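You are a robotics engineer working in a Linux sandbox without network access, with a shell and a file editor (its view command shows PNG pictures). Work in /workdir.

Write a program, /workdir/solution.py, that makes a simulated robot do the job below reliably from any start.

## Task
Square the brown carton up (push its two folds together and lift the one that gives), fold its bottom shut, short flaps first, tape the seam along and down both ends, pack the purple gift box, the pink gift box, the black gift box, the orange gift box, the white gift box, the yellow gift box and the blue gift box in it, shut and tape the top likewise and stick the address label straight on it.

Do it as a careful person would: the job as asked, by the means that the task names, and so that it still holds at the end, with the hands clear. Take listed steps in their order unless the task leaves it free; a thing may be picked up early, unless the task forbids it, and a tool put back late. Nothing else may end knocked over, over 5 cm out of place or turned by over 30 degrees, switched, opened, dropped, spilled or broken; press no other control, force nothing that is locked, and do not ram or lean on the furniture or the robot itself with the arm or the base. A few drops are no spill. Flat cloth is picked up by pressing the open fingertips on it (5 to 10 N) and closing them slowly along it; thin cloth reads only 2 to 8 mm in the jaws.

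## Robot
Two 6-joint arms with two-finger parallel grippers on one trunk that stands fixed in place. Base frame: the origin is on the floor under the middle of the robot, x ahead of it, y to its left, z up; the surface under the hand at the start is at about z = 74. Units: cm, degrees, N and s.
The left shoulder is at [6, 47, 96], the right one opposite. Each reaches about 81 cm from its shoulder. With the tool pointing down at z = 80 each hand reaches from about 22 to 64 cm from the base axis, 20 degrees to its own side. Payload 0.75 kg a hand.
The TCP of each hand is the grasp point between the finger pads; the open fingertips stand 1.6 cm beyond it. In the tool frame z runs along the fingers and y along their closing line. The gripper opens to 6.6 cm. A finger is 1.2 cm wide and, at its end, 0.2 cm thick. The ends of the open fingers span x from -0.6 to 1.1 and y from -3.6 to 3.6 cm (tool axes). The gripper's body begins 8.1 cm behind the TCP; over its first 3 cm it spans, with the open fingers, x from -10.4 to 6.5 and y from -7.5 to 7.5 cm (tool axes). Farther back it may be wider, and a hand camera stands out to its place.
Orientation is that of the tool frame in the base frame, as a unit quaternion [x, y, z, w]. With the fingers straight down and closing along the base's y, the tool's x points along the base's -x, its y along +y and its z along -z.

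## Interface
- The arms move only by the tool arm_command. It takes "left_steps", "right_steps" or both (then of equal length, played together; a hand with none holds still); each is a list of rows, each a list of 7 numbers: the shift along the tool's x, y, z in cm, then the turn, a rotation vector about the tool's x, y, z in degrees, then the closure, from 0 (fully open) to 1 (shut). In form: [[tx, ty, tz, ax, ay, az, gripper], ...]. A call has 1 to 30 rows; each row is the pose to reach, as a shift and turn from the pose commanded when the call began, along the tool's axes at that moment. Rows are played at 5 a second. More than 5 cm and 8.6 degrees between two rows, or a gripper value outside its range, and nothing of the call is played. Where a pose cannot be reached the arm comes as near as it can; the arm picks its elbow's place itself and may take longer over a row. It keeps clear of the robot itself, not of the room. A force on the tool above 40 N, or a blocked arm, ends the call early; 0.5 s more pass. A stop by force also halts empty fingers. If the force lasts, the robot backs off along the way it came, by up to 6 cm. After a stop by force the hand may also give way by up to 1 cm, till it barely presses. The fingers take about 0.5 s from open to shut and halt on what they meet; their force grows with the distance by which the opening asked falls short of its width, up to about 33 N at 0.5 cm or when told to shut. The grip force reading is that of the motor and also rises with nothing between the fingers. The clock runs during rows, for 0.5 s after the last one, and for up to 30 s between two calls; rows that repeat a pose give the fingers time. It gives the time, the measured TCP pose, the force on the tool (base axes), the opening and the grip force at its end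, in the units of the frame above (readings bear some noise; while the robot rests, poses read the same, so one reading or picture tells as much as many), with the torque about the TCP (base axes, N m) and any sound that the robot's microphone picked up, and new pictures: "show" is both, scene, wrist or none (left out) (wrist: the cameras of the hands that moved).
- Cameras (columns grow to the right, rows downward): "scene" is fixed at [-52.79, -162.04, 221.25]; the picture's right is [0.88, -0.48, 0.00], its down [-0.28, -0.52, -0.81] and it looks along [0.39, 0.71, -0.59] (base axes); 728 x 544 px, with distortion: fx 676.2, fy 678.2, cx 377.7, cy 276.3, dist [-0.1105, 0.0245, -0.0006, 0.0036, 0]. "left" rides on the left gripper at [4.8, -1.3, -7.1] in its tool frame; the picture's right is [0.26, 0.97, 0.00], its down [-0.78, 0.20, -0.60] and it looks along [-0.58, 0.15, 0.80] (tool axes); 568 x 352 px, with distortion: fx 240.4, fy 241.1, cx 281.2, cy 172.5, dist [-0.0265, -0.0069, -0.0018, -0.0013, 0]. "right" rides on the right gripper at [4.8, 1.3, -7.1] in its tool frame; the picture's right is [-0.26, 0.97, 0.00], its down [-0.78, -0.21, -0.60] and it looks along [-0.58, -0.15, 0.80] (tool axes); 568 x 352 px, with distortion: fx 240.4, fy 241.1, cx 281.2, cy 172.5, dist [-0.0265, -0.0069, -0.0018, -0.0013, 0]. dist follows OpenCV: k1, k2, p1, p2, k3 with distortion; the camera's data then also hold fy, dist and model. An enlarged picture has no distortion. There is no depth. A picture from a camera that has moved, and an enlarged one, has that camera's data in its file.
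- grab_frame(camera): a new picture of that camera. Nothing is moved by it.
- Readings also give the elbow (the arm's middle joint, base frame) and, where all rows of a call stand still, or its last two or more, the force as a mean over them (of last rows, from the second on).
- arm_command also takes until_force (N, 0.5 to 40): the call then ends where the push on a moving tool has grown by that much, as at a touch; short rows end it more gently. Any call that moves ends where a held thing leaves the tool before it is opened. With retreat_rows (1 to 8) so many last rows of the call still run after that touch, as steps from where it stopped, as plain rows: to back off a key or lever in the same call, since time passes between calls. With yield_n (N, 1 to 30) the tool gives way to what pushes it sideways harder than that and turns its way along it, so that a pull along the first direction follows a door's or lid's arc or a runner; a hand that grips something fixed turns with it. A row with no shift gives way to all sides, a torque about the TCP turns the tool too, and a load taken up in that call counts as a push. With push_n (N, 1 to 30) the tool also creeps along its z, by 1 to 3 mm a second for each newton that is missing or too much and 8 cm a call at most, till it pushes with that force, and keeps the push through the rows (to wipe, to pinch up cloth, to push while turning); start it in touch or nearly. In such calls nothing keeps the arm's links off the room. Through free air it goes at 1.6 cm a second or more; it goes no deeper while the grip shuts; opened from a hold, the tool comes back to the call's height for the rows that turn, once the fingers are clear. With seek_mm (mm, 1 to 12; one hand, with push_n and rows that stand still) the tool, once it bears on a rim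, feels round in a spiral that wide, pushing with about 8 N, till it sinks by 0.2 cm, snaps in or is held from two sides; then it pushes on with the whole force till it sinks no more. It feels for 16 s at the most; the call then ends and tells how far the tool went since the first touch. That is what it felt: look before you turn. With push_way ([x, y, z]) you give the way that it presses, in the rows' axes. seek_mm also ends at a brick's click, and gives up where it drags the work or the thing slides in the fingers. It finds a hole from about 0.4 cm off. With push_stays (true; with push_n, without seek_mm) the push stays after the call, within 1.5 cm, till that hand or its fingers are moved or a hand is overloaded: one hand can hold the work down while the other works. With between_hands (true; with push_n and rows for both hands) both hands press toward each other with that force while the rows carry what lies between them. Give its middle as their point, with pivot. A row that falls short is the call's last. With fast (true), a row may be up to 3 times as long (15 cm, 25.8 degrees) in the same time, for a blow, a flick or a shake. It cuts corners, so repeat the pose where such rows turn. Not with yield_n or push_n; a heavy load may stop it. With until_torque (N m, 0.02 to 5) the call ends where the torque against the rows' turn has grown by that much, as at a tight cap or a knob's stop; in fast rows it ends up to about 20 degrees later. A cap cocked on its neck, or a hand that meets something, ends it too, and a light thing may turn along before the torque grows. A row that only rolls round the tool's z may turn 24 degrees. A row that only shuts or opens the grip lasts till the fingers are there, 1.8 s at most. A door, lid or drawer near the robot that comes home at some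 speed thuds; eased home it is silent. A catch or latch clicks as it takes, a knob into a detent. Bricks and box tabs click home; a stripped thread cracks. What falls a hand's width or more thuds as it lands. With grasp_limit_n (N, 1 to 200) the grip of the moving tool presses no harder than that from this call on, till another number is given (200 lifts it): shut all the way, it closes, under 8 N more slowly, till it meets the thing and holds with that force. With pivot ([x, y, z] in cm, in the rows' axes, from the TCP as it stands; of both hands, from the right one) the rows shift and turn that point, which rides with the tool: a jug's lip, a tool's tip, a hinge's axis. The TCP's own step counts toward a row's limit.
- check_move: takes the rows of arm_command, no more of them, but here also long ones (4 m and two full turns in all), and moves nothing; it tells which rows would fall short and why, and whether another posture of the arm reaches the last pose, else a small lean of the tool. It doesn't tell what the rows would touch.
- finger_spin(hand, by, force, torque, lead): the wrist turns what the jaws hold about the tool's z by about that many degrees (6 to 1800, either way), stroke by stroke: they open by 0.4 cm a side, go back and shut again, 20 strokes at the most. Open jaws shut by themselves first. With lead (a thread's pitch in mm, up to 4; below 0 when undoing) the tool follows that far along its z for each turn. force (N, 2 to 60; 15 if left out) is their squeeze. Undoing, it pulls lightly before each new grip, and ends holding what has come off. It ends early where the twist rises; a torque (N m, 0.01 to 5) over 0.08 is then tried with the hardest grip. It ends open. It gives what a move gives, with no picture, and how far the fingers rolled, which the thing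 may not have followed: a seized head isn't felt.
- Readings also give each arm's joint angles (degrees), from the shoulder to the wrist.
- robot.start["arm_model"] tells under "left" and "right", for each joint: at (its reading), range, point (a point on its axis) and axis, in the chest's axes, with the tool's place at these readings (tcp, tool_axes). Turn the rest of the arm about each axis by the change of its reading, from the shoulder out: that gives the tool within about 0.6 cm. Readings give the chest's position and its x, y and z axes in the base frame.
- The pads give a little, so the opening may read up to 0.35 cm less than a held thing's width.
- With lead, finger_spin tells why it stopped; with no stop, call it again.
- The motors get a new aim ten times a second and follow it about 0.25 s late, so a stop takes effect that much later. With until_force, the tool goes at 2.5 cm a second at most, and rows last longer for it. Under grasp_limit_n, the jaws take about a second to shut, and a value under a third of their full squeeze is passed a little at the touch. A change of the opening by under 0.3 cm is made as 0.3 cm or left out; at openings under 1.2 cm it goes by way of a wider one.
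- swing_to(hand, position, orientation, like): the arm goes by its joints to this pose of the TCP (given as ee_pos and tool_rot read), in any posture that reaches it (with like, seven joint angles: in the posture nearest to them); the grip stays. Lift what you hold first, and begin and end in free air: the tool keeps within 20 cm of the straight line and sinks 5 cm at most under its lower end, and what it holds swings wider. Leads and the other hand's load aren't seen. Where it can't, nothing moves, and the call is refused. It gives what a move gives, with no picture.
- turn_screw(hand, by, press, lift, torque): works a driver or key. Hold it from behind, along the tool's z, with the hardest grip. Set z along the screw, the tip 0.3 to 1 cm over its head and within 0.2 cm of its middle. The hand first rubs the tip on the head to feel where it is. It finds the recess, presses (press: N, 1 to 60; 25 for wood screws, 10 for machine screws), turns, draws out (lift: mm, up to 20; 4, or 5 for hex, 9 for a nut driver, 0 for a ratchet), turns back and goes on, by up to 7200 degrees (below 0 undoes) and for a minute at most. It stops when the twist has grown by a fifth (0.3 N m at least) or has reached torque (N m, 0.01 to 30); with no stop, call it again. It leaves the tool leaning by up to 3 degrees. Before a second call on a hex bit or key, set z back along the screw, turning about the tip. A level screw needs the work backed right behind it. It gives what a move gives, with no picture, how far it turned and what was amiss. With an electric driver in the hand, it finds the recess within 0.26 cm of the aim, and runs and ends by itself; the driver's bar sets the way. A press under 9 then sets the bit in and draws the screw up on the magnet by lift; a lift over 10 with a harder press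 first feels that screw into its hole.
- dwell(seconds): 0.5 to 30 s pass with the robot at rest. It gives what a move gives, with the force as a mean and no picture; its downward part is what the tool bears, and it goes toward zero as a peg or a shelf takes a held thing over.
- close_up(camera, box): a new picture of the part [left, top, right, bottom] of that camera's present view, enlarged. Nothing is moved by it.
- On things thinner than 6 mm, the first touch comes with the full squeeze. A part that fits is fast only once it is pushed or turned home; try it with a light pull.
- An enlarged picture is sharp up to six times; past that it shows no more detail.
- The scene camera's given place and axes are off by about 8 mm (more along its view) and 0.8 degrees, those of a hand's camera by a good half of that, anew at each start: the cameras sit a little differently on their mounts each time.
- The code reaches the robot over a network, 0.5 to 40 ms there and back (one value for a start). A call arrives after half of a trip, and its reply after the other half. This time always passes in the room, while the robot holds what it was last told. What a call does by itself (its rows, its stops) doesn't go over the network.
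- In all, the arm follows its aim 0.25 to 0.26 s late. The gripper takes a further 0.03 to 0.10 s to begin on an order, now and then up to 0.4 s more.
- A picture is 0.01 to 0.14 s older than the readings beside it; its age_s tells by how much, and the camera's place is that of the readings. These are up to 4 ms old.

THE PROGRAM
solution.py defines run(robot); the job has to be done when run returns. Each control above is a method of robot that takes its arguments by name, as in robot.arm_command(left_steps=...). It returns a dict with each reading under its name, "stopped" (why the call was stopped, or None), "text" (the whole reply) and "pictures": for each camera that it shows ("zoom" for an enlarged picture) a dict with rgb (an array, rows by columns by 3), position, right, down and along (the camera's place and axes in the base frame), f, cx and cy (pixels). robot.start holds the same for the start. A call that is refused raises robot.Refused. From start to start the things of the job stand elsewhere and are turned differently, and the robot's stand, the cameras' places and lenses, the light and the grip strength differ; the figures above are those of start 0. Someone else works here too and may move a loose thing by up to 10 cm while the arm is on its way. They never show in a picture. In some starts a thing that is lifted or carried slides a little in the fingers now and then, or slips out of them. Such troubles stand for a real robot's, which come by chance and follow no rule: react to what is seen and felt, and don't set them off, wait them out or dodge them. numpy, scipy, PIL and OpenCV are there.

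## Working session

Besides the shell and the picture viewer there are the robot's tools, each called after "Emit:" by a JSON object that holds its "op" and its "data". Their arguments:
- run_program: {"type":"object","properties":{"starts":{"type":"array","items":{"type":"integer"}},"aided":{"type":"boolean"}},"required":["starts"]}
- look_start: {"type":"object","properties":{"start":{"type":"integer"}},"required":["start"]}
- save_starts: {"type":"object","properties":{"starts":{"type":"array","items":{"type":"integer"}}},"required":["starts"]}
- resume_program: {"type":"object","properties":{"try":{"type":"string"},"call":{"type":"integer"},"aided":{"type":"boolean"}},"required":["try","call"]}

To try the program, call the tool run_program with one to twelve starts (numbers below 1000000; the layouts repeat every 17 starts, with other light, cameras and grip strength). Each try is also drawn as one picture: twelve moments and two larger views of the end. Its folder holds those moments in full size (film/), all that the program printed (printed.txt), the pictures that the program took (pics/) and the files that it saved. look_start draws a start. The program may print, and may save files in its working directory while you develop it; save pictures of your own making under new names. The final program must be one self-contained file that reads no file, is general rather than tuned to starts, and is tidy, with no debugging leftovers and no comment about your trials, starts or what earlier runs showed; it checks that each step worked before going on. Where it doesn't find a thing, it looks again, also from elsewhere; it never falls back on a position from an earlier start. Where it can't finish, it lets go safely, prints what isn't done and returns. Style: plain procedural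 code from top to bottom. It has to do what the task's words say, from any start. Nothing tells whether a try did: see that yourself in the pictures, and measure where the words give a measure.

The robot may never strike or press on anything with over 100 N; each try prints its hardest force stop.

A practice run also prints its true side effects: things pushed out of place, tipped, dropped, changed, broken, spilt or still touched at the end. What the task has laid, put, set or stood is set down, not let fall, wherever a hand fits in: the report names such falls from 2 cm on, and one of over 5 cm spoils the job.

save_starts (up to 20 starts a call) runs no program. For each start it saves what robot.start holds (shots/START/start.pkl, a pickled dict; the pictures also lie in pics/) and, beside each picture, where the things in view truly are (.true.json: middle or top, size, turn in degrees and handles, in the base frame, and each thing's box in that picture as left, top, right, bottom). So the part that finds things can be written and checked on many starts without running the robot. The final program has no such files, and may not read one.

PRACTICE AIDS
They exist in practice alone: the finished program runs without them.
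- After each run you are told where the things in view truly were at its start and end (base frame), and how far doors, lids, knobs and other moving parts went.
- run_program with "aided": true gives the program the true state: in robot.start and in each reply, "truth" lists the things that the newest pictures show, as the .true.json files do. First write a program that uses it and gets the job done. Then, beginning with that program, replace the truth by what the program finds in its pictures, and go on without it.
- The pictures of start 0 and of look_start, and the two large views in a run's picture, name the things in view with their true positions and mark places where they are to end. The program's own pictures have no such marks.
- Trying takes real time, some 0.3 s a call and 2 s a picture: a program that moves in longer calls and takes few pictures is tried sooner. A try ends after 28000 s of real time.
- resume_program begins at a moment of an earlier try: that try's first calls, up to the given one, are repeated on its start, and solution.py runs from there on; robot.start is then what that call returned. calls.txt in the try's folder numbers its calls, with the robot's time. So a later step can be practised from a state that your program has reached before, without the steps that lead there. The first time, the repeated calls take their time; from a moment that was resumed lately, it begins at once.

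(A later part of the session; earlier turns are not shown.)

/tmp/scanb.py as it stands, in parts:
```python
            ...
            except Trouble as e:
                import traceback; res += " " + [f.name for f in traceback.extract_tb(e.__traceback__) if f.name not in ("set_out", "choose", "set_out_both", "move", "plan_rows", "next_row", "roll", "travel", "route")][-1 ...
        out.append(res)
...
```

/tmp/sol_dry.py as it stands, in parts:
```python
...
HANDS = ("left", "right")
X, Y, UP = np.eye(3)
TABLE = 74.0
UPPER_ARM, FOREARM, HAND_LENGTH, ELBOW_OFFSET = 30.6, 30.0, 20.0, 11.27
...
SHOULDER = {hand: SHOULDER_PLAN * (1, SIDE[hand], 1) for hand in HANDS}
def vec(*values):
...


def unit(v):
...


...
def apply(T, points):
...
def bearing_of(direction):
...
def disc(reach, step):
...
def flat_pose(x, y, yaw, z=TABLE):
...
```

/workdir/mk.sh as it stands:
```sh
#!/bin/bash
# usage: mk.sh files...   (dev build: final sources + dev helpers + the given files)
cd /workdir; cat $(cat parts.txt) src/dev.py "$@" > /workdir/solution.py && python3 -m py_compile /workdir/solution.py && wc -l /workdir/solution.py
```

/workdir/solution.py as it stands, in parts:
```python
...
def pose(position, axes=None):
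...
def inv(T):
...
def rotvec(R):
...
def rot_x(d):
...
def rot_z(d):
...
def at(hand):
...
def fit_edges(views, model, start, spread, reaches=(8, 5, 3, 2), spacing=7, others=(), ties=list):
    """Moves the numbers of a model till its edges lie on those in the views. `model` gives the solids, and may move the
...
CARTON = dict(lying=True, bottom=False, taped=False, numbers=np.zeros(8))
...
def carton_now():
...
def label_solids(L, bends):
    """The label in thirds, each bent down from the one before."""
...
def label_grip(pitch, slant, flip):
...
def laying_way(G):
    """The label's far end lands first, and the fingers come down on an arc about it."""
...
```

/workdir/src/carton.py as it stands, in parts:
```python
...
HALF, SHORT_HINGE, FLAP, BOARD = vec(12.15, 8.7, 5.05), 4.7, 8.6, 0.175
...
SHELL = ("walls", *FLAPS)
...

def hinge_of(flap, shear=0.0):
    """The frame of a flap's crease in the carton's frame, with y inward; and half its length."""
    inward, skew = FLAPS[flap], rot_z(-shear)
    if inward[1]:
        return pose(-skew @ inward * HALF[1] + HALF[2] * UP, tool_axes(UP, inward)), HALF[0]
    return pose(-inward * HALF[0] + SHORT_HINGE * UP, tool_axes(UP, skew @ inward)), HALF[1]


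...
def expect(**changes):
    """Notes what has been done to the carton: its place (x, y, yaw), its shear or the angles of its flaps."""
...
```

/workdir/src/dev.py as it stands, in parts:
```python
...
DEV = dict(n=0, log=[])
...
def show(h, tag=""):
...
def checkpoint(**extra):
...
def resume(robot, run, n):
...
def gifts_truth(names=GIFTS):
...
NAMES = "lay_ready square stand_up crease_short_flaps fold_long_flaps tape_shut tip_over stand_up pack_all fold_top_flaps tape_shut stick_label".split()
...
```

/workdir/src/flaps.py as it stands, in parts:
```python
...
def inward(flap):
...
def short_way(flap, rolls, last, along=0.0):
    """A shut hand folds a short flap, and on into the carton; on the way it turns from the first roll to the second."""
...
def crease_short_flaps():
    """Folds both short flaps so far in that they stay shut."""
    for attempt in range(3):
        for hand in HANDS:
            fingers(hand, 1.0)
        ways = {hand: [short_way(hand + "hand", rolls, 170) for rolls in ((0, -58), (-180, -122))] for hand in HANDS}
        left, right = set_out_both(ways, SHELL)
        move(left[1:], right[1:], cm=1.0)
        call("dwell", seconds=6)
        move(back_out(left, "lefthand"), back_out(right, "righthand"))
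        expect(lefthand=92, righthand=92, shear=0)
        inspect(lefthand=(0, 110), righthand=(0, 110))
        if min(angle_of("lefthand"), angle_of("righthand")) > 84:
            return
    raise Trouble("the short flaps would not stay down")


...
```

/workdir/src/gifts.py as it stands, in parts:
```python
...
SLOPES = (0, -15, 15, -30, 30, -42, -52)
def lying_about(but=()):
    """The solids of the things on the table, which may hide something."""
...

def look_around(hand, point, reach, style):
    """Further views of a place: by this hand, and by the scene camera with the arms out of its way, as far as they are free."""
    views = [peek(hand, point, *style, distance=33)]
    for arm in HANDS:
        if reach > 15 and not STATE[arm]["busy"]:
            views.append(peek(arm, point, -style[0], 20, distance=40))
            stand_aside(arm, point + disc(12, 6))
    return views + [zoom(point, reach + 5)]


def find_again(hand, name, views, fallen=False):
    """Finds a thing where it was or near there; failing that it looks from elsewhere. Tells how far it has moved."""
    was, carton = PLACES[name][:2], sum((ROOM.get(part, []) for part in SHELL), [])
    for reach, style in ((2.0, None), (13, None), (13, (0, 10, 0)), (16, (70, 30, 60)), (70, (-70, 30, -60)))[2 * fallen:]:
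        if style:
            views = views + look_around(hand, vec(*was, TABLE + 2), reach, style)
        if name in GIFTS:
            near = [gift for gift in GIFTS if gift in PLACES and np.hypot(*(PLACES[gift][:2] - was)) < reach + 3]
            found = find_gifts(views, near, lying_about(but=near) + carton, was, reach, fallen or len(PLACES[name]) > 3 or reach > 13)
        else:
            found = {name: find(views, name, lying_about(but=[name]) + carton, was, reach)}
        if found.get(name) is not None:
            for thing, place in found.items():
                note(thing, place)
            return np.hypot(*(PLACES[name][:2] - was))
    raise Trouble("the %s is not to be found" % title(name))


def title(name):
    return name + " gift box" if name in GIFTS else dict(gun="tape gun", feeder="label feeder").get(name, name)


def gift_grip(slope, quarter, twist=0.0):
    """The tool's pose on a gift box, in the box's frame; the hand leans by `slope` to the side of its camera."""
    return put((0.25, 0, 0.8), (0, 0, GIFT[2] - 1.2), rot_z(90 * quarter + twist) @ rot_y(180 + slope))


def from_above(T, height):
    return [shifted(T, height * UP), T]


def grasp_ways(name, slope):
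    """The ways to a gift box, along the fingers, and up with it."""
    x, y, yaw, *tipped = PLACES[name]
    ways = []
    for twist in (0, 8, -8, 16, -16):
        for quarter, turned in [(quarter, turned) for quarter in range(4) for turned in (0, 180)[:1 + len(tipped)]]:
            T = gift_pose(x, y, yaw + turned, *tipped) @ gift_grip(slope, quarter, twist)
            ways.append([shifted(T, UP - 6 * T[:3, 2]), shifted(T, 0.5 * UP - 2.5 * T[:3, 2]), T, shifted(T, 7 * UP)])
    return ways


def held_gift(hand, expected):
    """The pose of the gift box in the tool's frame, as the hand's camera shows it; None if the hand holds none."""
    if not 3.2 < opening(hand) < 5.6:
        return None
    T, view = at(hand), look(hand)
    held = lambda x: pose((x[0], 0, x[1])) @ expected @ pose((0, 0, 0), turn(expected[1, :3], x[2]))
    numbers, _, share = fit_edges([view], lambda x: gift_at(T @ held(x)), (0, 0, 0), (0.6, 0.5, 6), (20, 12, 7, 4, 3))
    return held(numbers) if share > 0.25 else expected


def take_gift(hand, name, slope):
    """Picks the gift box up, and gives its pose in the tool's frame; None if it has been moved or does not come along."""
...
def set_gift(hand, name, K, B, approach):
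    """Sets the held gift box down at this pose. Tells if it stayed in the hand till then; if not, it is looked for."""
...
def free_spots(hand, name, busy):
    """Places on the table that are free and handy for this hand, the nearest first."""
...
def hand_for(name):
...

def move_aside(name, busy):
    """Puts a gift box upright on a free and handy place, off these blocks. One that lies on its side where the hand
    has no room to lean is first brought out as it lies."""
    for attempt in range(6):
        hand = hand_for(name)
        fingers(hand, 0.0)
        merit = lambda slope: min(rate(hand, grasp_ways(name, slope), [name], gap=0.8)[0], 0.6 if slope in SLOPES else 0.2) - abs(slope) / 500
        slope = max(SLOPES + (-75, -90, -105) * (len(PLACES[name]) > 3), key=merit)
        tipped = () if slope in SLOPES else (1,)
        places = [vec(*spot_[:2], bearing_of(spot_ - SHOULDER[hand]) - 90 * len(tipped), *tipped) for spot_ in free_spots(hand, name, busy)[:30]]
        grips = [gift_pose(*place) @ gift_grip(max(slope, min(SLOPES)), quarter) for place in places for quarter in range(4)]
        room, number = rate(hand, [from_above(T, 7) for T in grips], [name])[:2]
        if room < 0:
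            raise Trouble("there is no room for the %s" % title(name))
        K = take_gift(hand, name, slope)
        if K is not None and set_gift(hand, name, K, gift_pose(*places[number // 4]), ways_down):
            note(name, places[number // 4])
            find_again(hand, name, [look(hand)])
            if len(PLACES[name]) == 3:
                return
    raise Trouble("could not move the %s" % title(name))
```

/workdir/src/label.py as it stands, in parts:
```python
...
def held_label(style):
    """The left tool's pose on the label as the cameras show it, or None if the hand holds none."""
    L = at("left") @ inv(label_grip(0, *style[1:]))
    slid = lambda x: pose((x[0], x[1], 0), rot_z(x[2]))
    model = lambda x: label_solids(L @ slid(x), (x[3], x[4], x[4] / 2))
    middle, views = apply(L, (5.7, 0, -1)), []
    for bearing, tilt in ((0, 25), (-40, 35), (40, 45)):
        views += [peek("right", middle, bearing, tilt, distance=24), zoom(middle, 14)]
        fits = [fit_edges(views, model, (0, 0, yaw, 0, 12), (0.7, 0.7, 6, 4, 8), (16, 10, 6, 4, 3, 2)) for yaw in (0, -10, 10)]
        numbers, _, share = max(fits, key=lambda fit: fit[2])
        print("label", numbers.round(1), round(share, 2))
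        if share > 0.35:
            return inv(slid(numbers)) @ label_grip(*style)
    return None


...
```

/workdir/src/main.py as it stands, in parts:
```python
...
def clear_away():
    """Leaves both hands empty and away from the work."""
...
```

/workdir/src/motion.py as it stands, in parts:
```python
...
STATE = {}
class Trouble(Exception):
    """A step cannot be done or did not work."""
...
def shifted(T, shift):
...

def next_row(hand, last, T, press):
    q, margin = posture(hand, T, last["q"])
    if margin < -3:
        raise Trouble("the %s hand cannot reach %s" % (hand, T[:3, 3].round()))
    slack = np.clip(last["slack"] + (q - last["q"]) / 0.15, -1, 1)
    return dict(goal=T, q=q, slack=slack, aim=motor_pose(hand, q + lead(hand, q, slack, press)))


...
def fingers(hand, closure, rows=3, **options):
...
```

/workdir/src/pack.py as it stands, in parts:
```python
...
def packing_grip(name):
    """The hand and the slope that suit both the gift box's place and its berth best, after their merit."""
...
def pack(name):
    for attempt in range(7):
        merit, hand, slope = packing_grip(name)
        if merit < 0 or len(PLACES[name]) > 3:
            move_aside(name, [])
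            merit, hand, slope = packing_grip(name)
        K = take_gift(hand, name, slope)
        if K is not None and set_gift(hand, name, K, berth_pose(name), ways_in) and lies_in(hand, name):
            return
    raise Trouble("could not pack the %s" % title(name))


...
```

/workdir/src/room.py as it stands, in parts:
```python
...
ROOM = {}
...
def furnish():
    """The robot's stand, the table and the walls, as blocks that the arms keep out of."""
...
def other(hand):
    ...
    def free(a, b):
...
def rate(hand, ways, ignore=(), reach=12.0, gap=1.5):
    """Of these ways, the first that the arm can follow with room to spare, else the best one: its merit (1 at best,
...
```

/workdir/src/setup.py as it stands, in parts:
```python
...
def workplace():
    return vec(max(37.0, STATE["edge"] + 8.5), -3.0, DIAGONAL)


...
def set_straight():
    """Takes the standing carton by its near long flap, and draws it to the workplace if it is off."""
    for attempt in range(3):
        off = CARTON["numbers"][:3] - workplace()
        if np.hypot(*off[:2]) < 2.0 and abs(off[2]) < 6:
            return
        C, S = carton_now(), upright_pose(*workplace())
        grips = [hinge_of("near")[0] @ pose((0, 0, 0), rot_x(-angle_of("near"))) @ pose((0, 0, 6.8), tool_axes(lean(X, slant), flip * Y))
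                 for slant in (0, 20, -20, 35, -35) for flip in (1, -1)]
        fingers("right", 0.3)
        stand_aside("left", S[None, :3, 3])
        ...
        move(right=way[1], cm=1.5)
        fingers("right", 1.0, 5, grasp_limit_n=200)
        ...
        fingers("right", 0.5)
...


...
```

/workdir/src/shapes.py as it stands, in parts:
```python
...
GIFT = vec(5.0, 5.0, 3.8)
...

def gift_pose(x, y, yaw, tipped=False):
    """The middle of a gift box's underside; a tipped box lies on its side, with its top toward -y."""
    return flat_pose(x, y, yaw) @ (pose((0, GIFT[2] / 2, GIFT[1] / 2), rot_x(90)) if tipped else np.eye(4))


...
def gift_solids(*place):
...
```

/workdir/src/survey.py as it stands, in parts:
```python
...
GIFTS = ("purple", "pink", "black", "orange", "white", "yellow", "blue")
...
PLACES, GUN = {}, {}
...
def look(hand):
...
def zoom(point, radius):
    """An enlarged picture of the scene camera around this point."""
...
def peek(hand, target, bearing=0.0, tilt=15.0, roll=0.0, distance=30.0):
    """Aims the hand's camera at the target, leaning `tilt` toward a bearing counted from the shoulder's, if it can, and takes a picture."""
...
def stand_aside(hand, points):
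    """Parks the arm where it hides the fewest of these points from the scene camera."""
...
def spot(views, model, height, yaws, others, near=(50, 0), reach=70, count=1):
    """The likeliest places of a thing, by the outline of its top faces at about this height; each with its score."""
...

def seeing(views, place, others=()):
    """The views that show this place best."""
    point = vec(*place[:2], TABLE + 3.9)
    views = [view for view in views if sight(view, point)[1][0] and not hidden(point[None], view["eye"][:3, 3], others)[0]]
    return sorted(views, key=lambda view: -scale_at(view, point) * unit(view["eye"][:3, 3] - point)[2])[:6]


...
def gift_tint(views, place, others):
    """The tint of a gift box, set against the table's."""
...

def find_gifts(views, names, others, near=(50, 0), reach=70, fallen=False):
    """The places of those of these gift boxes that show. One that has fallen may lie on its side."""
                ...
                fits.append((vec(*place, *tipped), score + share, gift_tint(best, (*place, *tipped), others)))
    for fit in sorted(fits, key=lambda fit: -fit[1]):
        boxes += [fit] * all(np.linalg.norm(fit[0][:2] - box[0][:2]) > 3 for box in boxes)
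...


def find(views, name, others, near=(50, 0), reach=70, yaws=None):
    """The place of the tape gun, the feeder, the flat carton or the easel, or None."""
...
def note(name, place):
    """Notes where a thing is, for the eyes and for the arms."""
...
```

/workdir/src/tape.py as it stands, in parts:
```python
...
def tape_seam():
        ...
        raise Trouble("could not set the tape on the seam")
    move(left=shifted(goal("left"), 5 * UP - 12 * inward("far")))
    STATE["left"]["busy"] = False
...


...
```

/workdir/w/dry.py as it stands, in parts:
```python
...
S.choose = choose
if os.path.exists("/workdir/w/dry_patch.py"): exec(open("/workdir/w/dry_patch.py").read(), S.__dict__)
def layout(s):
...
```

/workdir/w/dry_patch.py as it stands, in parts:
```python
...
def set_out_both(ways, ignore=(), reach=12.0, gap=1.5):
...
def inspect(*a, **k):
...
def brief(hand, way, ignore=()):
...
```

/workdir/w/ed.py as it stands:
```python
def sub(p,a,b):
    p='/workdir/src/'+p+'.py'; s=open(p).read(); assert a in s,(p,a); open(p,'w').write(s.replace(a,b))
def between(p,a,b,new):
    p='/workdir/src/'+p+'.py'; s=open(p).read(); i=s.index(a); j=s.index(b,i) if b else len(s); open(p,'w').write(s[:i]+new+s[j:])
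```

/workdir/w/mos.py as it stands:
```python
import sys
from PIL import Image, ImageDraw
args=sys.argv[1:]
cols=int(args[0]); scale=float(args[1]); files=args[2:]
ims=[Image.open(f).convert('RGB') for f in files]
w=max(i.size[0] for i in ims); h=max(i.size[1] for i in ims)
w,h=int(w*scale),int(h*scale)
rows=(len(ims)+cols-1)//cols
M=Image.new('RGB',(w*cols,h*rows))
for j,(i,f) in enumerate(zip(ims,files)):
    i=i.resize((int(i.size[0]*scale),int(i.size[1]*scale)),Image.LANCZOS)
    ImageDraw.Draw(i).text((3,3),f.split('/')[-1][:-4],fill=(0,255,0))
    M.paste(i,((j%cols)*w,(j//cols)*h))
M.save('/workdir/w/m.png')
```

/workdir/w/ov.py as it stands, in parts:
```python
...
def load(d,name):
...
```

```bash
cd /workdir; cat > /tmp/p4.py <<'EOF'
import sys; sys.path.insert(0,'/workdir/w')
from ed import *
sub('motion', '''def next_row(hand, last, T, press):
    q, margin''', '''def within_reach(hand, T):
    """This pose, drawn up to 4 cm toward the shoulder if the arm is too short for it."""
    wrist = apply(T, -HAND_LENGTH * UP) - SHOULDER[hand]
    return shifted(T, -unit(wrist) * np.clip(np.linalg.norm(wrist) - (UPPER_ARM + FOREARM - 0.6), 0, 4))


def next_row(hand, last, T, press):
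    T = within_reach(hand, T)
    q, margin''')
sub('flaps', '''        ways = {hand: [short_way(hand + "hand", rolls, 170) for rolls in ((0, -58), (-180, -122))] for hand in HANDS}
        left, right = set_out_both(ways, SHELL)
''', '''        ways = lambda hand, along: [short_way(hand + "hand", rolls, 170, along) for rolls in ((0, -58), (-180, -122))]
        along = max((0, -2, -4), key=lambda along: min(rate("right", ways("right", along), (*SHELL, "left"))[0], 0.8))
        left, right = set_out_both({hand: ways(hand, along) for hand in HANDS}, SHELL)
''')
sub('tape', '5 * UP - 12 * inward("far")))', '3 * UP - 12 * inward("far") - 3 * inward("lefthand")))')
sub('setup', '< 2.0 and abs(off[2]) < 6', '< 1.6 and abs(off[2]) < 4')
EOF
python3 /tmp/p4.py; ./mk.sh; sed -i 's/res += " " + \[/res += " " + str(e)[4:9] + str(e)[-7:] + [/' /tmp/scanb.py
(OMP_NUM_THREADS=1 timeout 575 python3 -u w/dry.py 'YAWS=(-56,-50); exec(open("/tmp/scanb.py").read())' 2 > /tmp/a.txt 2>&1 & OMP_NUM_THREADS=1 timeout 575 python3 -u w/dry.py 'YAWS=(-45,-53); exec(open("/tmp/scanb.py").read())' 2 > /tmp/b.txt 2>&1; wait); cat /tmp/a.txt /tmp/b.txt | cut -c1-300
```

```text
2438 /workdir/solution.py
start 2 
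 -56 35  ok ok| ok ok| ok ok| rightt theretape_left_end ok| rightt theretape_left_end ok
 -56 37  ok ok| ok ok| ok ok| rightt theretape_left_end ok| rightt theretape_left_end ok
 -56 39  ok ok| ok ok| ok ok| rightt theretape_left_end ok| rightt theretape_left_end ok
 -50 35  ok ok| ok ok| ok ok| ok ok| ok ok
 -50 37  ok ok| ok ok| ok ok| ok ok| ok ok
 -50 39  ok ok| ok ok| ok ok| ok ok| rightt theretape_left_end okok 3560 calls 404s
start 2 
 -45 35  ok ok| ok ok| ok ok| ok ok| ok ok
 -45 37  ok ok| ok ok| ok ok| ok ok| ok ok
 -45 39  ok ok| ok ok| ok ok| ok ok| ok ok
 -53 35  ok ok| ok ok| ok ok| ok ok| rightt theretape_left_end ok
 -53 37  ok ok| ok ok| ok ok| ok ok| rightt theretape_left_end ok
 -53 39  ok ok| ok ok| ok ok| ok ok| rightt theretape_left_end okok 3746 calls 469s
```

```bash
cd /workdir; sed -i 's/STATE\["edge"\] + 8.5), -3.0, DIAGONAL/STATE["edge"] + 8.5), -3.5, DIAGONAL/' src/setup.py; cat > /tmp/l1.py <<'EOF'
import sys, glob, os, pickle, numpy as np; sys.path[:0] = ['/workdir', '/workdir/w']
for d in sorted(glob.glob('/workdir/runs/10[69]_start*')):
    txt = open(d + '/printed.txt').read().split('\n')
    lab = [l for l in txt if l.startswith('label')]; lies = [l for l in txt if l.startswith('lies')]
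    if not lies: continue
    ck = int([l for l in txt if l.startswith('== 10')][0].split()[-1]); out = []
    for f in sorted(glob.glob(d + '/[lrz]*.pkl'), key=lambda f: int(os.path.basename(f)[1:-4])):
        n = int(os.path.basename(f)[1:-4])
        if n > ck:
            p = pickle.load(open(f, 'rb')); th = p["truth"]["things"] if isinstance(p["truth"], dict) else p["truth"]
            t = [x for x in th if x["name"] == "address label"]
            if t and t[0]["centre"][2] > 83 and os.path.basename(f)[0] == 'z': out.append("%d:%.0f" % (n, t[0]["yaw"] + 90 - p["cal"]["carton"]["numbers"][2]))
    print(d[-7:], " ".join(lab).replace("  ", " "), "|", " ".join(out), "|", lies[-1])
EOF
python3 /tmp/l1.py
```

```text
Traceback (most recent call last):
  File "/tmp/l1.py", line 7, in <module>
    for f in sorted(glob.glob(d + '/[lrz]*.pkl'), key=lambda f: int(os.path.basename(f)[1:-4])):
             ~~~~~~^^^^^^^^^^^^^^^^^^^^^^^^^^^^^^^^^^^^^^^^^^^^^^^^^^^^^^^^^^^^^^^^^^^^^^^^^^^^
  File "/tmp/l1.py", line 7, in <lambda>
    for f in sorted(glob.glob(d + '/[lrz]*.pkl'), key=lambda f: int(os.path.basename(f)[1:-4])):
                                                                ~~~^^^^^^^^^^^^^^^^^^^^^^^^^^^
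ValueError: invalid literal for int() with base 10: 'og'
```

```bash
cd /workdir; sed -i "s#/\[lrz\]\*.pkl#/[lrz][0-9]*.pkl#" /tmp/l1.py; python3 /tmp/l1.py | sed 's/\[ */[/g; s/  */ /g'
```

```text
_start0 label [-0.2 -0.5 -0.3 0.7 9.3] 0.69 | 549:-0 592:1 628:0 | lies [1.4 -0.1 -0.9 7.6] 0.51
_start3 label [-0.4 0.2 -1. -1.1 13. ] 0.64 | 513:1 556:6 | lies [0.1 0.2 0.4 5.2] 0.49
_start4 label [-0.1 0.1 -1. -1.6 13.2] 0.59 | 548:-1 591:1 | lies [0.1 -0.1 0.6 6.1] 0.48
_start6 label [-0.4 -0.1 -1.2 -2.3 12.3] 0.72 | 618:0 661:3 | lies [0.2 -0.4 -0.4 6.8] 0.44
_start7 label [-0.3 -0.2 -0.7 -0.8 10.5] 0.76 | 604:0 647:3 | lies [-0.1 -0.1 0.3 3.1] 0.7
start10 label [-0.4 -0.3 -0.2 0.6 12.7] 0.67 | 582:-1 625:1 | lies [-0. -0.1 -0.4 5.3] 0.55
start13 label [-0.4 0.1 -0.7 -0.6 10.9] 0.72 | 558:-0 601:1 | lies [-0. 0.2 -0.4 0.8] 0.44
start14 label [-0.2 -0.4 -1.3 -1.7 12.9] 0.66 | 519:-1 562:1 | lies [0. -0.4 1.3 4.7] 0.47
start15 label [-0. -0.2 -2.7 -2.9 9. ] 0.56 | 576:-0 619:5 | lies [0.1 -0.4 3.2 5.2] 0.52
start16 label [-0.1 0.2 -4.2 -5.1 12.6] 0.57 | 556:0 599:5 | lies [0. -0.2 3.4 4.8] 0.54
_start5 label [-0.4 0.1 -1.8 -2.3 12.6] 0.76 | 521:0 564:4 | lies [0.2 0.1 2.1 6. ] 0.54
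_start8 label [-0.4 0.3 -1.7 -2.1 12.4] 0.68 | 519:-0 562:3 | lies [1.9 0.1 1. -0.1] 0.5
```

```bash
cd /workdir; ./mk.sh; cat > /tmp/l2.py <<'EOF'
import sys, glob, os, pickle, numpy as np; sys.path[:0] = ['/workdir', '/workdir/w']
import solution as S, ov
from solution import *
for d, n in (("106_start0", 549), ("106_start3", 513), ("106_start4", 548), ("106_start6", 618), ("106_start7", 604), ("109_start10", 582), ("109_start13", 558), ("109_start14", 519), ("109_start15", 576), ("109_start16", 556), ("109_start5", 521), ("109_start8", 519)):
    views = [ov.load(d, "r%03d" % (n - 1)), ov.load(d, "z%03d" % n)]; C = carton_now()
    th = views[1]["truth"]; th = th["things"] if isinstance(th, dict) else th; t = [x for x in th if x["name"] == "address label"][0]
    styles = [(pitch, slant, flip) for slant in (0, -20, 20, -35, 35) for pitch in (22, 30, 40) for flip in (1, -1)]
    style = min(styles, key=lambda s: np.linalg.norm(rotvec(laying_way(label_grip(*s))[0][:3, :3].T @ at("left")[:3, :3])))
    L = at("left") @ inv(label_grip(0, *style[1:])); slid = lambda x: pose((x[0], x[1], 0), rot_z(x[2])); out = []
    for model, start, spread in ((lambda x: label_solids(L @ slid(x), (x[3], x[4], x[4] / 2)), (0, 12), (4, 8)),
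                                 (lambda x: label_solids(L @ slid(x), (x[3], x[4], x[4] / 2)), (0, 12), (0.7, 8)),
                                 (lambda x: label_solids(L @ slid(x) @ pose((0, 0, x[5]), rot_x(x[6])), (x[3], x[4], x[4] / 2)), (0, 12, 0, 0), (3, 8, 0.4, 3))):
        x, e, sh = max((fit_edges(views, model, (0, 0, yaw, *start), (0.7, 0.7, 6, *spread), (16, 10, 6, 4, 3, 2)) for yaw in (0, -10, 10)), key=lambda f: f[2])
        out.append("%s e%.1f %.2f" % (x.round(1), e[2], sh))
    print(d[-7:], style, "true %.0f" % (t["yaw"] + 90 - CARTON["numbers"][2]), " | ".join(out))
EOF
OMP_NUM_THREADS=1 python3 /tmp/l2.py | sed 's/\[ */[/g; s/  */ /g'
```

```text
2438 /workdir/solution.py
_start0 (40, 0, 1) true -0 [-0.2 -0.4 -0. 0.9 9.4] e0.5 0.75 | [-0.1 -0.4 -2. -0. 8.9] e0.6 0.70 | [-0. -0.2 -2.6 -1.2 9.3 -0.2 -0.1] e0.5 0.76
_start3 (22, 0, 1) true 1 [-0.4 0.2 -0.8 -0.7 12.8] e0.4 0.65 | [-0.4 0.2 -0.9 -0.2 12.1] e0.4 0.65 | [-0.4 0. -0.3 0.3 12.6 0.2 0.2] e0.4 0.64
_start4 (22, 0, 1) true -1 [0.1 0. -0.7 3.2 8.9] e0.4 0.63 | [-0.2 0. -1.3 0.1 11.6] e0.4 0.61 | [-0.2 0. -0.4 2.2 11.3 0.2 1.4] e0.3 0.60
_start6 (22, 0, -1) true 0 [-0.5 -0.1 -1.3 -2.3 12.3] e0.6 0.76 | [-0.5 -0. -0.7 -0.1 10.6] e0.7 0.77 | [-0.5 -0.3 -0.6 -1.1 12. 0.3 -0.4] e0.7 0.80
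_start7 (22, 0, -1) true 0 [-0. -0.1 1.1 1. 13.9] e0.4 0.75 | [-0.3 -0.1 -0.8 -0.2 9.8] e0.5 0.72 | [-0.3 -0.1 -0.9 -1.4 11.3 0.1 0.8] e0.5 0.76
start10 (22, 0, 1) true -1 [-0.4 -0.1 -0.4 0.2 12.8] e0.4 0.67 | [-0.4 -0.1 -0.4 0.1 13. ] e0.4 0.67 | [-0.4 -0.1 -0.4 0.3 12.8 0. 0.3] e0.5 0.67
start13 (22, 0, 1) true -0 [-0.4 0.1 -0.7 -2.6 13.2] e0.2 0.71 | [-0.3 0.1 -0.9 -0.1 10.6] e0.2 0.67 | [-0.3 0. -0.5 6.8 4.6 0.5 -0. ] e0.3 0.72
start14 (22, 0, 1) true -1 [-0.2 -0.3 -1.5 -1.5 12.4] e0.4 0.65 | [-0.2 -0.3 -0.3 0. 12.4] e0.5 0.56 | [-0.2 -0.2 -1.2 -0.6 12. -0.1 1.2] e0.5 0.65
start15 (40, 0, 1) true -0 [0.1 -0.2 -0.5 -0.6 9.4] e0.5 0.63 | [0.3 -0.2 0.7 0.2 10.7] e0.4 0.55 | [0.1 -0.2 -0.4 -0.4 9.3 0. 0. ] e0.7 0.63
start16 (22, 0, 1) true 0 [-0.2 0.2 -4.2 -5. 12.6] e0.4 0.58 | [0. 0.2 -1.8 -0.2 10.8] e0.5 0.53 | [-0. -0.2 -0.9 -0.7 12.5 0.4 -1.5] e0.4 0.66
_start5 (22, 0, 1) true 0 [-0.4 0.1 -1.9 -2.4 12.7] e0.6 0.73 | [-0.4 0.2 -1. -0.3 12.1] e0.6 0.67 | [-0.1 0.1 0.6 0.8 15.3 0.1 0.8] e0.5 0.80
_start8 (22, 0, 1) true -0 [-0.4 0.2 -2.3 -2.4 12.3] e0.6 0.70 | [-0.3 0.2 -1.6 -0.1 11. ] e0.7 0.67 | [-0.4 -0.1 -1. -0.9 12.5 0.4 -1.3] e0.8 0.75
```

```bash
cd /workdir; cat > /tmp/p5.py <<'EOF'
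import sys; sys.path.insert(0,'/workdir/w')
from ed import *
sub('label', 'label_solids(L @ slid(x), (x[3], x[4], x[4] / 2))', 'label_solids(L @ slid(x) @ pose(x[5] * UP, rot_x(x[6])), (x[3], x[4], x[4] / 2))')
sub('label', '(0, 0, yaw, 0, 12), (0.7, 0.7, 6, 4, 8)', '(0, 0, yaw, 0, 12, 0, 0), (0.7, 0.7, 6, 3, 8, 0.4, 3)')
sub('label', '''            return inv(slid(numbers)) @''', '''            return inv(slid(numbers[:3] * (1, 1, abs(numbers[2]) > 3))) @''')
EOF
python3 /tmp/p5.py; cat > w/e64.py <<'EOF'

def trial(robot):
    s = int(os.getcwd().split("start")[-1])
    if s == 11:
        resume(robot, 106, 413); furnish(); expect()
        print(PLACES)
        pack("blue")
        for name in GIFTS: ROOM.pop(name, None)
        inspect(); checkpoint(step=9)
        for step in NAMES[9:]: globals()[step]()
        clear_away(); print("ALL DONE")
EOF
./mk.sh w/e64.py; grep -n "TROUBLE\|LOST\|CHECKPOINT" runs/106_start11/printed.txt | tail -4 | cut -c1-200; tail -3 runs/106_start11/calls.txt | cut -c1-100
```

```text
2449 /workdir/solution.py
27:== 7 stand_up t=436 CHECKPOINT 250
43:LOST blue
44:TROUBLE 413 the right hand cannot get there ['whole', 'pack_all', 'pack', 'move_aside', 'take_gift', 'set_out', 'choose']
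45:CHECKPOINT 413
417 706.7 s arm_command
418 707.8 s arm_command
419 709.3 s swing_to
```

Emit:
{"op": "resume_program", "data": {"try": "106_start11", "call": 413, "aided": true}}

```text
start 11: the program ran to its end; ended at 717 s after 10 calls; force stops 0; side effects: order box was dropped, not set down; blue gift box was let fall 16 cm into its place; picture: runs/110_start11/film.png
truly, at the start (base frame, cm): purple gift box middle [38.9, 48.1, 75.9], turned -180.0 degrees; brown carton inside top [30.8, 10.0, 82.8], turned -68.0 degrees; pink gift box middle [26.5, 36.0, 75.9], turned -167.0 degrees; black gift box middle [54.3, 16.5, 75.9], turned 94.0 degrees; orange gift box middle [37.5, 36.9, 75.9], turned -27.0 degrees; white gift box middle [36.2, -45.2, 75.9], turned -84.0 degrees; yellow gift box middle [72.6, -36.1, 75.9], turned 73.0 degrees; blue gift box middle [65.0, -26.1, 75.9], turned -179.0 degrees; address label middle [50.6, 34.7, 81.5], turned -83.0 degrees; brown carton left top flap middle [42.1, 18.2, 74.9], turned to 0.0 degrees (shut 90.0, open 0.0); brown carton back bottom flap middle [32.5, -7.6, 75.2], turned to 0.0 degrees (shut 90.0, open 0.0); brown carton left wall middle [33.7, 14.9, 74.9], turned to 2.0 degrees (shut 90.0, open 0.0); label feeder middle [53.2, 35.0, 77.7], turned -83.0 degrees; brown carton right bottom flap middle [34.2, -10.8, 74.5], turned to -0.0 degrees (shut 90.0, open 0.0); brown carton front top flap middle [43.7, 15.1, 74.2], turned to 0.0 degrees (shut 90.0, open 0.0); brown carton back wall middle [41.2, -4.2, 75.2], turned to 178.0 degrees (shut 90.0, open 0.0)
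truly, at the end (base frame, cm): brown carton middle [42.7, 3.8, 79.2], turned -50.0 degrees; purple gift box middle [36.3, 4.2, 76.6], turned 133.0 degrees; pink gift box middle [30.7, -0.4, 76.6], turned 133.0 degrees; black gift box middle [39.9, -1.4, 76.5], turned -48.0 degrees; orange gift box middle [35.4, -6.0, 76.5], turned -50.0 degrees; white gift box middle [35.7, 4.9, 80.4], turned -137.0 degrees; yellow gift box middle [30.4, 0.5, 80.4], turned -151.0 degrees; blue gift box middle [35.3, -3.1, 80.1], turned 125.0 degrees; address label middle [50.6, 34.7, 81.5], turned -83.0 degrees; brown carton right top flap middle [44.3, -11.3, 88.2], turned to 0.0 degrees (shut 90.0, open 0.0); brown carton back top flap middle [27.6, -9.9, 87.3], turned to -46.4 degrees (shut 90.0, open 0.0); brown carton left top flap middle [28.4, 7.2, 88.2], turned to 0.1 degrees (shut 90.0, open 0.0); brown carton front top flap middle [45.0, 5.8, 87.4], turned to -44.3 degrees (shut 90.0, open 0.0)
truly, parts that move: brown carton left top flap turns from 90 (shut) to 0 (open) degrees: 0 at the start, 0 to 0.1 on the way, 0.1 at the end; brown carton back bottom flap turns from 90 (shut) to 0 (open) degrees: 0 at the start, -5.7 to 90.6 on the way, 90.2 at the end; brown carton left wall turns from 90 (shut) to 0 (open) degrees: 2 at the start, 2 to 135 on the way, 87.7 at the end; brown carton right bottom flap turns from 90 (shut) to 0 (open) degrees: -0 at the start, -0 to 163.5 on the way, 90 at the end; brown carton front top flap turns from 90 (shut) to 0 (open) degrees: 0 at the start, -79.7 to 0.7 on the way, -44.3 at the end; brown carton back wall turns from 90 (shut) to 0 (open) degrees: 178 at the start, 45 to 178 on the way, 92.3 at the end; brown carton right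 wall turns from 90 (shut) to 0 (open) degrees: 2 at the start, 2 to 135 on the way, 87.7 at the end; brown carton front bottom flap turns from 90 (shut) to 0 (open) degrees: 0 at the start, 0 to 90.6 on the way, 90.3 at the end
```

```bash
cd /workdir; grep -v '^ *$' runs/110_start11/printed.txt | cut -c1-250; sed -n '388,404p' runs/106_start11/calls.txt | cut -c1-220; sed -n '38,45p' runs/106_start11/printed.txt | cut -c1-250; ls runs/106_start11/*.png | tail -22 | xargs -n1 basename | tr '\n' ' '; grep -l LOST runs/*/printed.txt
```

```text
{'easel': array([66.71,  4.74,  4.92]), 'feeder': array([ 53.67,  34.57, -83.51]), 'gun': array([ 40.  , -31.88,   8.4 ]), 'blue': array([ 58.63, -20.75, 142.04,   1.  ])}
TROUBLE 416 there is no room for the blue gift box ['pack', 'move_aside']
CHECKPOINT 416
388 655.3 s swing_to
389 655.3 s grab_frame
390 655.5 s close_up
391 657.6 s arm_command
392 658.3 s swing_to
393 660.3 s arm_command
394 670.2 s swing_to
395 671.2 s swing_to
396 671.2 s grab_frame
397 673.1 s arm_command
398 675.4 s arm_command
399 676.8 s arm_command
400 676.8 s grab_frame
401 687.9 s swing_to
402 688.6 s swing_to
403 689.3 s swing_to
404 691.0 s swing_to
packed white [-0.4 -0.2  0.1  0.6] 0.94
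glance [ 36.8  -2.7 -50.9  -2.3 -46.3 -42.9   0.1  -1.3] 0.76
packed yellow [-0.2  0.6  0.1 -9.6] 0.84
401 swing_to stopped stopped (right hand): the held thing left the tool; the commanded pose is now the measured one
stopped: stopped (right hand): the held thing left the tool; the commanded pose is now the measured one
LOST blue
TROUBLE 413 the right hand cannot get there ['whole', 'pack_all', 'pack', 'move_aside', 'take_gift', 'set_out', 'choose']
CHECKPOINT 413
z124.png z138.png z152.png z160.png z166.png z171.png z173.png z187.png z197.png z202.png z211.png z217.png z234.png z250.png z262.png z283.png z305.png z327.png z349.png z369.png z390.png z409.png runs/103_start11/printed.txt
runs/106_start11/printed.txt
```

```bash
cd /workdir; grep -B4 -A3 LOST runs/103_start11/printed.txt | cut -c1-200; grep -h "left the tool" runs/*/printed.txt | cut -c1-120 | sort | uniq -c | head; grep -l "left the tool" runs/*/printed.txt; python3 - <<'EOF'
import pickle,sys; sys.path[:0]=['/workdir']
import numpy as np
c=pickle.load(open('/workdir/runs/106_start11/ck413.pkl','rb')); print(c['state']['right']['halted'][:3,3].round(1), c['state']['right']['halted'][:3,2].round(2))
EOF
python3 w/mos.py 3 0.6 runs/106_start11/r400.png runs/106_start11/z409.png runs/110_start11/s417.png
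```

```text
packed white [-0.5 -0.3  0.2  0.1] 0.98
stopped: stopped in row 4 (right hand): the held thing left the tool; the commanded pose is now the measured one
383 swing_to stopped stopped (right hand): the held thing left the tool; the commanded pose is now the measured one
stopped: stopped (right hand): the held thing left the tool; the commanded pose is now the measured one
LOST yellow
TROUBLE 394 the left hand cannot get there ['whole', 'pack_all', 'pack', 'find_again', 'look_around', 'peek', 'set_out', 'choose']
CHECKPOINT 394
                                                                                                                                                                                                        
      1 383 swing_to stopped stopped (right hand): the held thing left the tool; the commanded pose is now the measured one
      1 401 swing_to stopped stopped (right hand): the held thing left the tool; the commanded pose is now the measured one
      2 stopped: stopped (right hand): the held thing left the tool; the commanded pose is now the measured one
      1 stopped: stopped in row 4 (right hand): the held thing left the tool; the commanded pose is now the measured one
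runs/103_start11/printed.txt
runs/106_start11/printed.txt
[ 60.4 -17.3 105. ] [ 0.51  0.19 -0.84]
```

View /workdir/w/m.png

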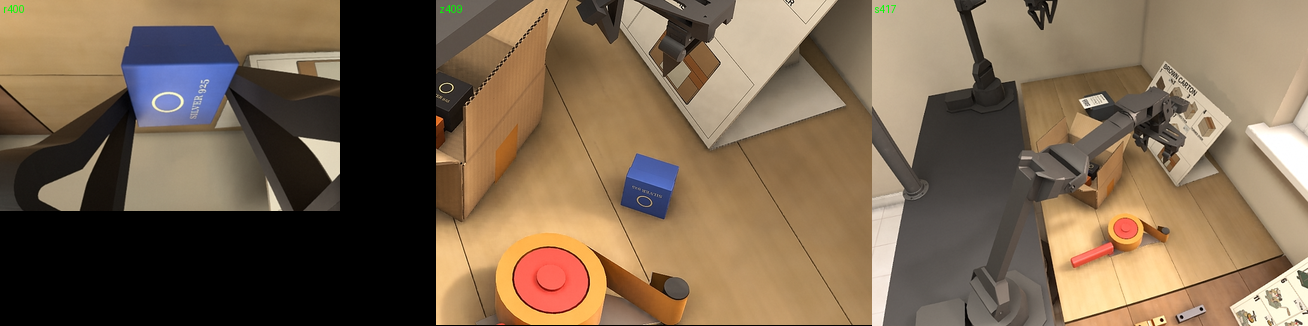

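```bash
cd /workdir; cat > /tmp/s5.py <<'EOF'
DEV["start"] = "11"; ROOM.clear(); PLACES.clear(); resume(STATE["robot"], 106, 413); furnish(); expect(); name = "blue"; hand = "right"; fingers(hand, 0)
print([(s, round(float(rate(hand, grasp_ways(name, s), [name], gap=0.8)[0]), 1)) for s in SLOPES + (-75, -90, -105)])
spots = free_spots(hand, name, []); print(len(spots))
for s in spots[::4]:
    B = gift_pose(*s[:2], bearing_of(s - SHOULDER[hand]) - 90, 1)
    print(s[:2], [brief(hand, from_above(B @ gift_grip(-52, q), 7), [name]) for q in range(4) if (B @ gift_grip(-52, q))[2, 2] < -0.5])
EOF
OMP_NUM_THREADS=1 python3 -u w/dry.py 'exec(open("/tmp/s5.py").read())' 11 | tr -d "'" | cut -c1-250
```

```text
start 11 [(0, -5.7), (-15, -6.4), (15, -3.9), (-30, -4.0), (30, -2.5), (-42, -3.6), (-52, -1.2), (-75, 1.0), (-90, 1.0), (-105, 1.0)]
87
[ 52. -48.] [None]
[ 44. -46.] [(-5, (table, 1.5), 3/4)]
[ 30. -24.] [(-5, (stand, -3.7), 2/4)]
[ 52. -50.] [None]
[ 46. -50.] [(-5, (table, 1.5), 3/4)]
[ 38. -46.] [(-5, (stand, 0.0), 2/4)]
[ 48. -52.] [(-5, (table, 1.5), 3/4)]
[ 32. -24.] [(-5, (stand, -0.2), 0/1)]
[ 28. -20.] [(-5, (stand, -4.3), 2/4)]
[ 54. -20.] [(-5, (gun, -1.6), 3/4)]
[ 44. -52.] [(-5, (table, 1.5), 3/4)]
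[ 52. -18.] [None]
[ 36. -48.] [(-5, (stand, -0.2), 0/1)]
[ 54. -50.] [None]
[ 36. -44.] [(-5, (stand, -1.9), 2/4)]
[ 38. -52.] [(-5, (stand, 0.2), 1/4)]
[ 34. -50.] [(-5, (stand, -0.5), 0/1)]
[ 32. -50.] [(-5, (arm, -1.1), 0/1)]
[ 32. -44.] [(-5, (stand, -5.9), 3/4)]
[ 52. -16.] [(-5, (righthand, -1.3), 0/4)]
[ 58. -50.] [None]
[ 60. -48.] [None]
ok 414 calls 1s
```

```bash
cd /workdir; cat > /tmp/p6.py <<'EOF'
import sys; sys.path.insert(0,'/workdir/w')
from ed import *
sub('shapes', '''def gift_pose(x, y, yaw, tipped=False):
    """The middle of a gift box's underside; a tipped box lies on its side, with its top toward -y."""
    return flat_pose(x, y, yaw) @''', '''def gift_pose(x, y, yaw, tipped=False, rise=0.0):
    """The middle of a gift box's underside; a tipped box lies on its side, with its top toward -y."""
    return flat_pose(x, y, yaw, TABLE + rise) @''')
sub('survey', '''def seeing(views, place, others=()):
    """The views that show this place best."""
    point = vec(*place[:2], TABLE + 3.9)
''', '''def seeing(views, point, others):
    """The views that show this point best."""
''')
between('survey', 'def find_gifts(', '    for fit in sorted(fits, key=lambda fit: -fit[1]):', '''def find_gifts(views, names, others, near=(50, 0), reach=70, lies=((),)):
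    """The places of those of these gift boxes that show. A lie may tell that a box is tipped and, in the carton, how high it is."""
    fits, boxes = [], []
    for lie in lies:
        model = lambda *place: gift_solids(*place, *lie)
        top = model(0, 0, 0)[0][..., 2].max()
        for rough, score in spot(views, model, top - TABLE, range(0, 180 if any(lie[:1]) else 90, 6), others, near, reach, len(names) + 5):
            best = seeing(views, vec(*rough[:2], top + 0.1), others)
            if best and score > 0.25 and in_carton(rough) == (len(lie) > 1):
                place, _, share = fit_edges(best, lambda x: model(*x), rough, (1, 1, 10), (4, 3, 2), others=others)
                fits.append((vec(*place, *lie), score + share, gift_tint(best, (*place, *lie), others)))
''')
sub('carton', '''def hinge_of(''', '''def in_carton(place, margin=0.0):
    """Tells if the carton stands on its bottom and this place lies within its walls."""
    inside = np.abs(apply(inv(carton_now()), (*place[:2], TABLE))[:2]) < HALF[:2] + margin
    return CARTON["bottom"] and not CARTON["lying"] and inside.all()


def hinge_of(''')
between('gifts', 'def look_around(', 'def title(', '''def look_around(hand, point, reach, style):
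    """Further views of a place: by this hand, and by the scene camera with the arms out of its way, as far as they are free."""
    views = [peek(hand, point, *style, distance=33)]
    if in_carton(point, reach - 3):
        views += [peek(hand, carton_now()[:3, 3], style[0] + bearing, tilt, distance=36) for bearing, tilt in ((0, 3), (70, 18), (-70, 18))]
    for arm in HANDS:
        if reach > 15 and not STATE[arm]["busy"]:
            views.append(peek(arm, point, -style[0], 20, distance=40))
            stand_aside(arm, point + disc(12, 6))
    return views + [zoom(point, reach + 5)]


def gifts_near(views, name, reach, carton, fallen):
    """The places of the loose gift boxes around where this one was. After a fall it may lie on its side, or in the carton."""
    was, lies = PLACES[name][:2], {tuple(PLACES[name][3:])}
    loose = [gift for gift in GIFTS if gift in PLACES and np.hypot(*(PLACES[gift][:2] - was)) < reach + 3]
    lies |= {tuple(PLACES[gift][3:]) for gift in loose} | ({(), (1,)} if fallen else set())
    if fallen and in_carton(was, reach):
        lies |= {(tipped, 4 * BOARD + layer * GIFT[2]) for tipped in (0, 1) for layer in range(3)}
    packed = [gift for gift in GIFTS if gift not in PLACES and max(map(len, lies)) > 1]
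    found = find_gifts(views, loose + packed, lying_about(but=loose) + carton, was, reach, sorted(lies))
    return {gift: found[gift] for gift in loose if gift in found}


def find_again(hand, name, views, fallen=False):
    """Finds a thing where it was or near there; failing that it looks from elsewhere. Tells how far it has moved."""
    was, carton = PLACES[name][:2], sum((ROOM.get(part, []) for part in SHELL), [])
    for reach, style in ((2.0, None), (13, None), (15, (0, 10, 0)), (20, (70, 30, 60)), (70, (-70, 30, -60)))[2 * fallen:]:
        if style:
            views = views + look_around(hand, vec(*was, TABLE + 2), reach, style)
        if name in GIFTS:
            found = gifts_near(views, name, reach, carton, fallen or reach > 15)
        else:
            found = {name: find(views, name, lying_about(but=[name]) + carton, was, reach)}
        if found.get(name) is not None:
            for thing, place in found.items():
                note(thing, place)
            return np.hypot(*(PLACES[name][:2] - was))
    raise Trouble("the %s is not to be found" % title(name))


''')
between('gifts', 'def grasp_ways(', 'def held_gift(', '''def grasp_ways(name, slope):
    """The ways to a gift box, along the fingers, and up with it."""
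    x, y, yaw, *lie = PLACES[name]
    ways, depth = [], 8.0 * in_carton((x, y))
    for twist in (0, 8, -8, 16, -16):
        for quarter, turned in [(quarter, turned) for quarter in range(4) for turned in (0, 180)[:1 + any(lie[:1])]]:
            T = gift_pose(x, y, yaw + turned, *lie) @ gift_grip(slope, quarter, twist)
            ways.append([shifted(T, UP - (6 + depth) * T[:3, 2]), shifted(T, 0.5 * UP - 2.5 * T[:3, 2]), T, shifted(T, 7 * UP - depth * T[:3, 2])])
    return ways


''')
between('gifts', 'def move_aside(name, busy):', None, '''def roomiest_grip(name):
    """The hand and the slope with the most room at this gift box. Slopes beyond the usual ones take a tipped box from above."""
    def merit(grip):
        hand, slope = grip
        room = rate(hand, grasp_ways(name, slope), (name, other(hand)), gap=0.8)[0]
        return min(room, 0.6 if slope in SLOPES else 0.2) - abs(slope) / 500

    hands = HANDS if in_carton(PLACES[name]) else [hand_for(name)]
    for hand in hands:
        fingers(hand, 0.0)
    slopes = SLOPES + (75, 90, 105, -75, -90, -105) * any(PLACES[name][3:4])
    return max(((hand, slope) for hand in hands for slope in slopes), key=merit)


def move_aside(name, busy):
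    """Puts a gift box upright on a free and handy place, off these blocks. One that lies on its side where the hand
    has no room to lean is first brought out as it lies."""
    for attempt in range(6):
        hand, slope = roomiest_grip(name)
        if rate(hand, grasp_ways(name, slope), [name], gap=0.8)[0] < 0.5:
            stand_aside(other(hand), vec(*PLACES[name][:2], TABLE)[None])
        lies = [(0,)] if slope in SLOPES else [(-45, 1), (-135, 1)]
        places = [vec(*spot_[:2], bearing_of(spot_ - SHOULDER[hand]) + yaw, *tipped) for spot_ in free_spots(hand, name, busy)[:40] for yaw, *tipped in lies]
        grips = [gift_pose(*place) @ gift_grip(slope if slope in SLOPES else min(SLOPES), quarter) for place in places for quarter in range(4)]
        room, number = rate(hand, [from_above(T, 7) for T in grips], [name])[:2]
        if room < 0:
            raise Trouble("there is no room for the %s" % title(name))
        K = take_gift(hand, name, slope)
        if K is not None and set_gift(hand, name, K, gift_pose(*places[number // 4]), ways_down):
            note(name, places[number // 4])
            find_again(hand, name, [look(hand)])
            if len(PLACES[name]) == 3:
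                return
    raise Trouble("could not move the %s" % title(name))
''')
sub('pack', '''        merit, hand, slope = packing_grip(name)
        if merit < 0 or len(PLACES[name]) > 3:
            move_aside(name, [])
            merit, hand, slope = packing_grip(name)
''', '''        merit, hand, slope = packing_grip(name) if len(PLACES[name]) == 3 else (-1, None, None)
        if merit < 0:
            move_aside(name, [])
            merit, hand, slope = packing_grip(name)
''')
EOF
python3 /tmp/p6.py; grep -n "seeing(" src/*.py; grep -n "def flat_pose" -A3 src/*.py; cat > w/e64.py <<'EOF'

def trial(robot):
    s = int(os.getcwd().split("start")[-1])
    if s == 11:
        resume(robot, 106, 413); furnish(); expect()
        PLACES["blue"] = vec(40, -8, 0); find_again("right", "blue", [], fallen=True); print(PLACES["blue"]); gifts_truth()
        pack("blue"); gifts_truth()
        for name in GIFTS: ROOM.pop(name, None)
        inspect(); checkpoint(step=9)
        for step in NAMES[9:]: globals()[step]()
        clear_away(); print("ALL DONE")
EOF
./mk.sh w/e64.py; OMP_NUM_THREADS=1 python3 -u w/dry.py 'DEV["start"] = "11"; ROOM.clear(); PLACES.clear(); resume(STATE["robot"], 106, 413); furnish(); expect(); pack("blue")' 11
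```

```text
src/survey.py:147:def seeing(views, point, others):
src/survey.py:194:            best = seeing(views, vec(*rough[:2], top + 0.1), others)
src/vision.py:247:def flat_pose(x, y, yaw, z=TABLE):
src/vision.py-248-    return pose((x, y, z), rot_z(yaw))
2481 /workdir/solution.py
start 11 (blue->[ 52. -48.]) ok 456 calls 12s
```

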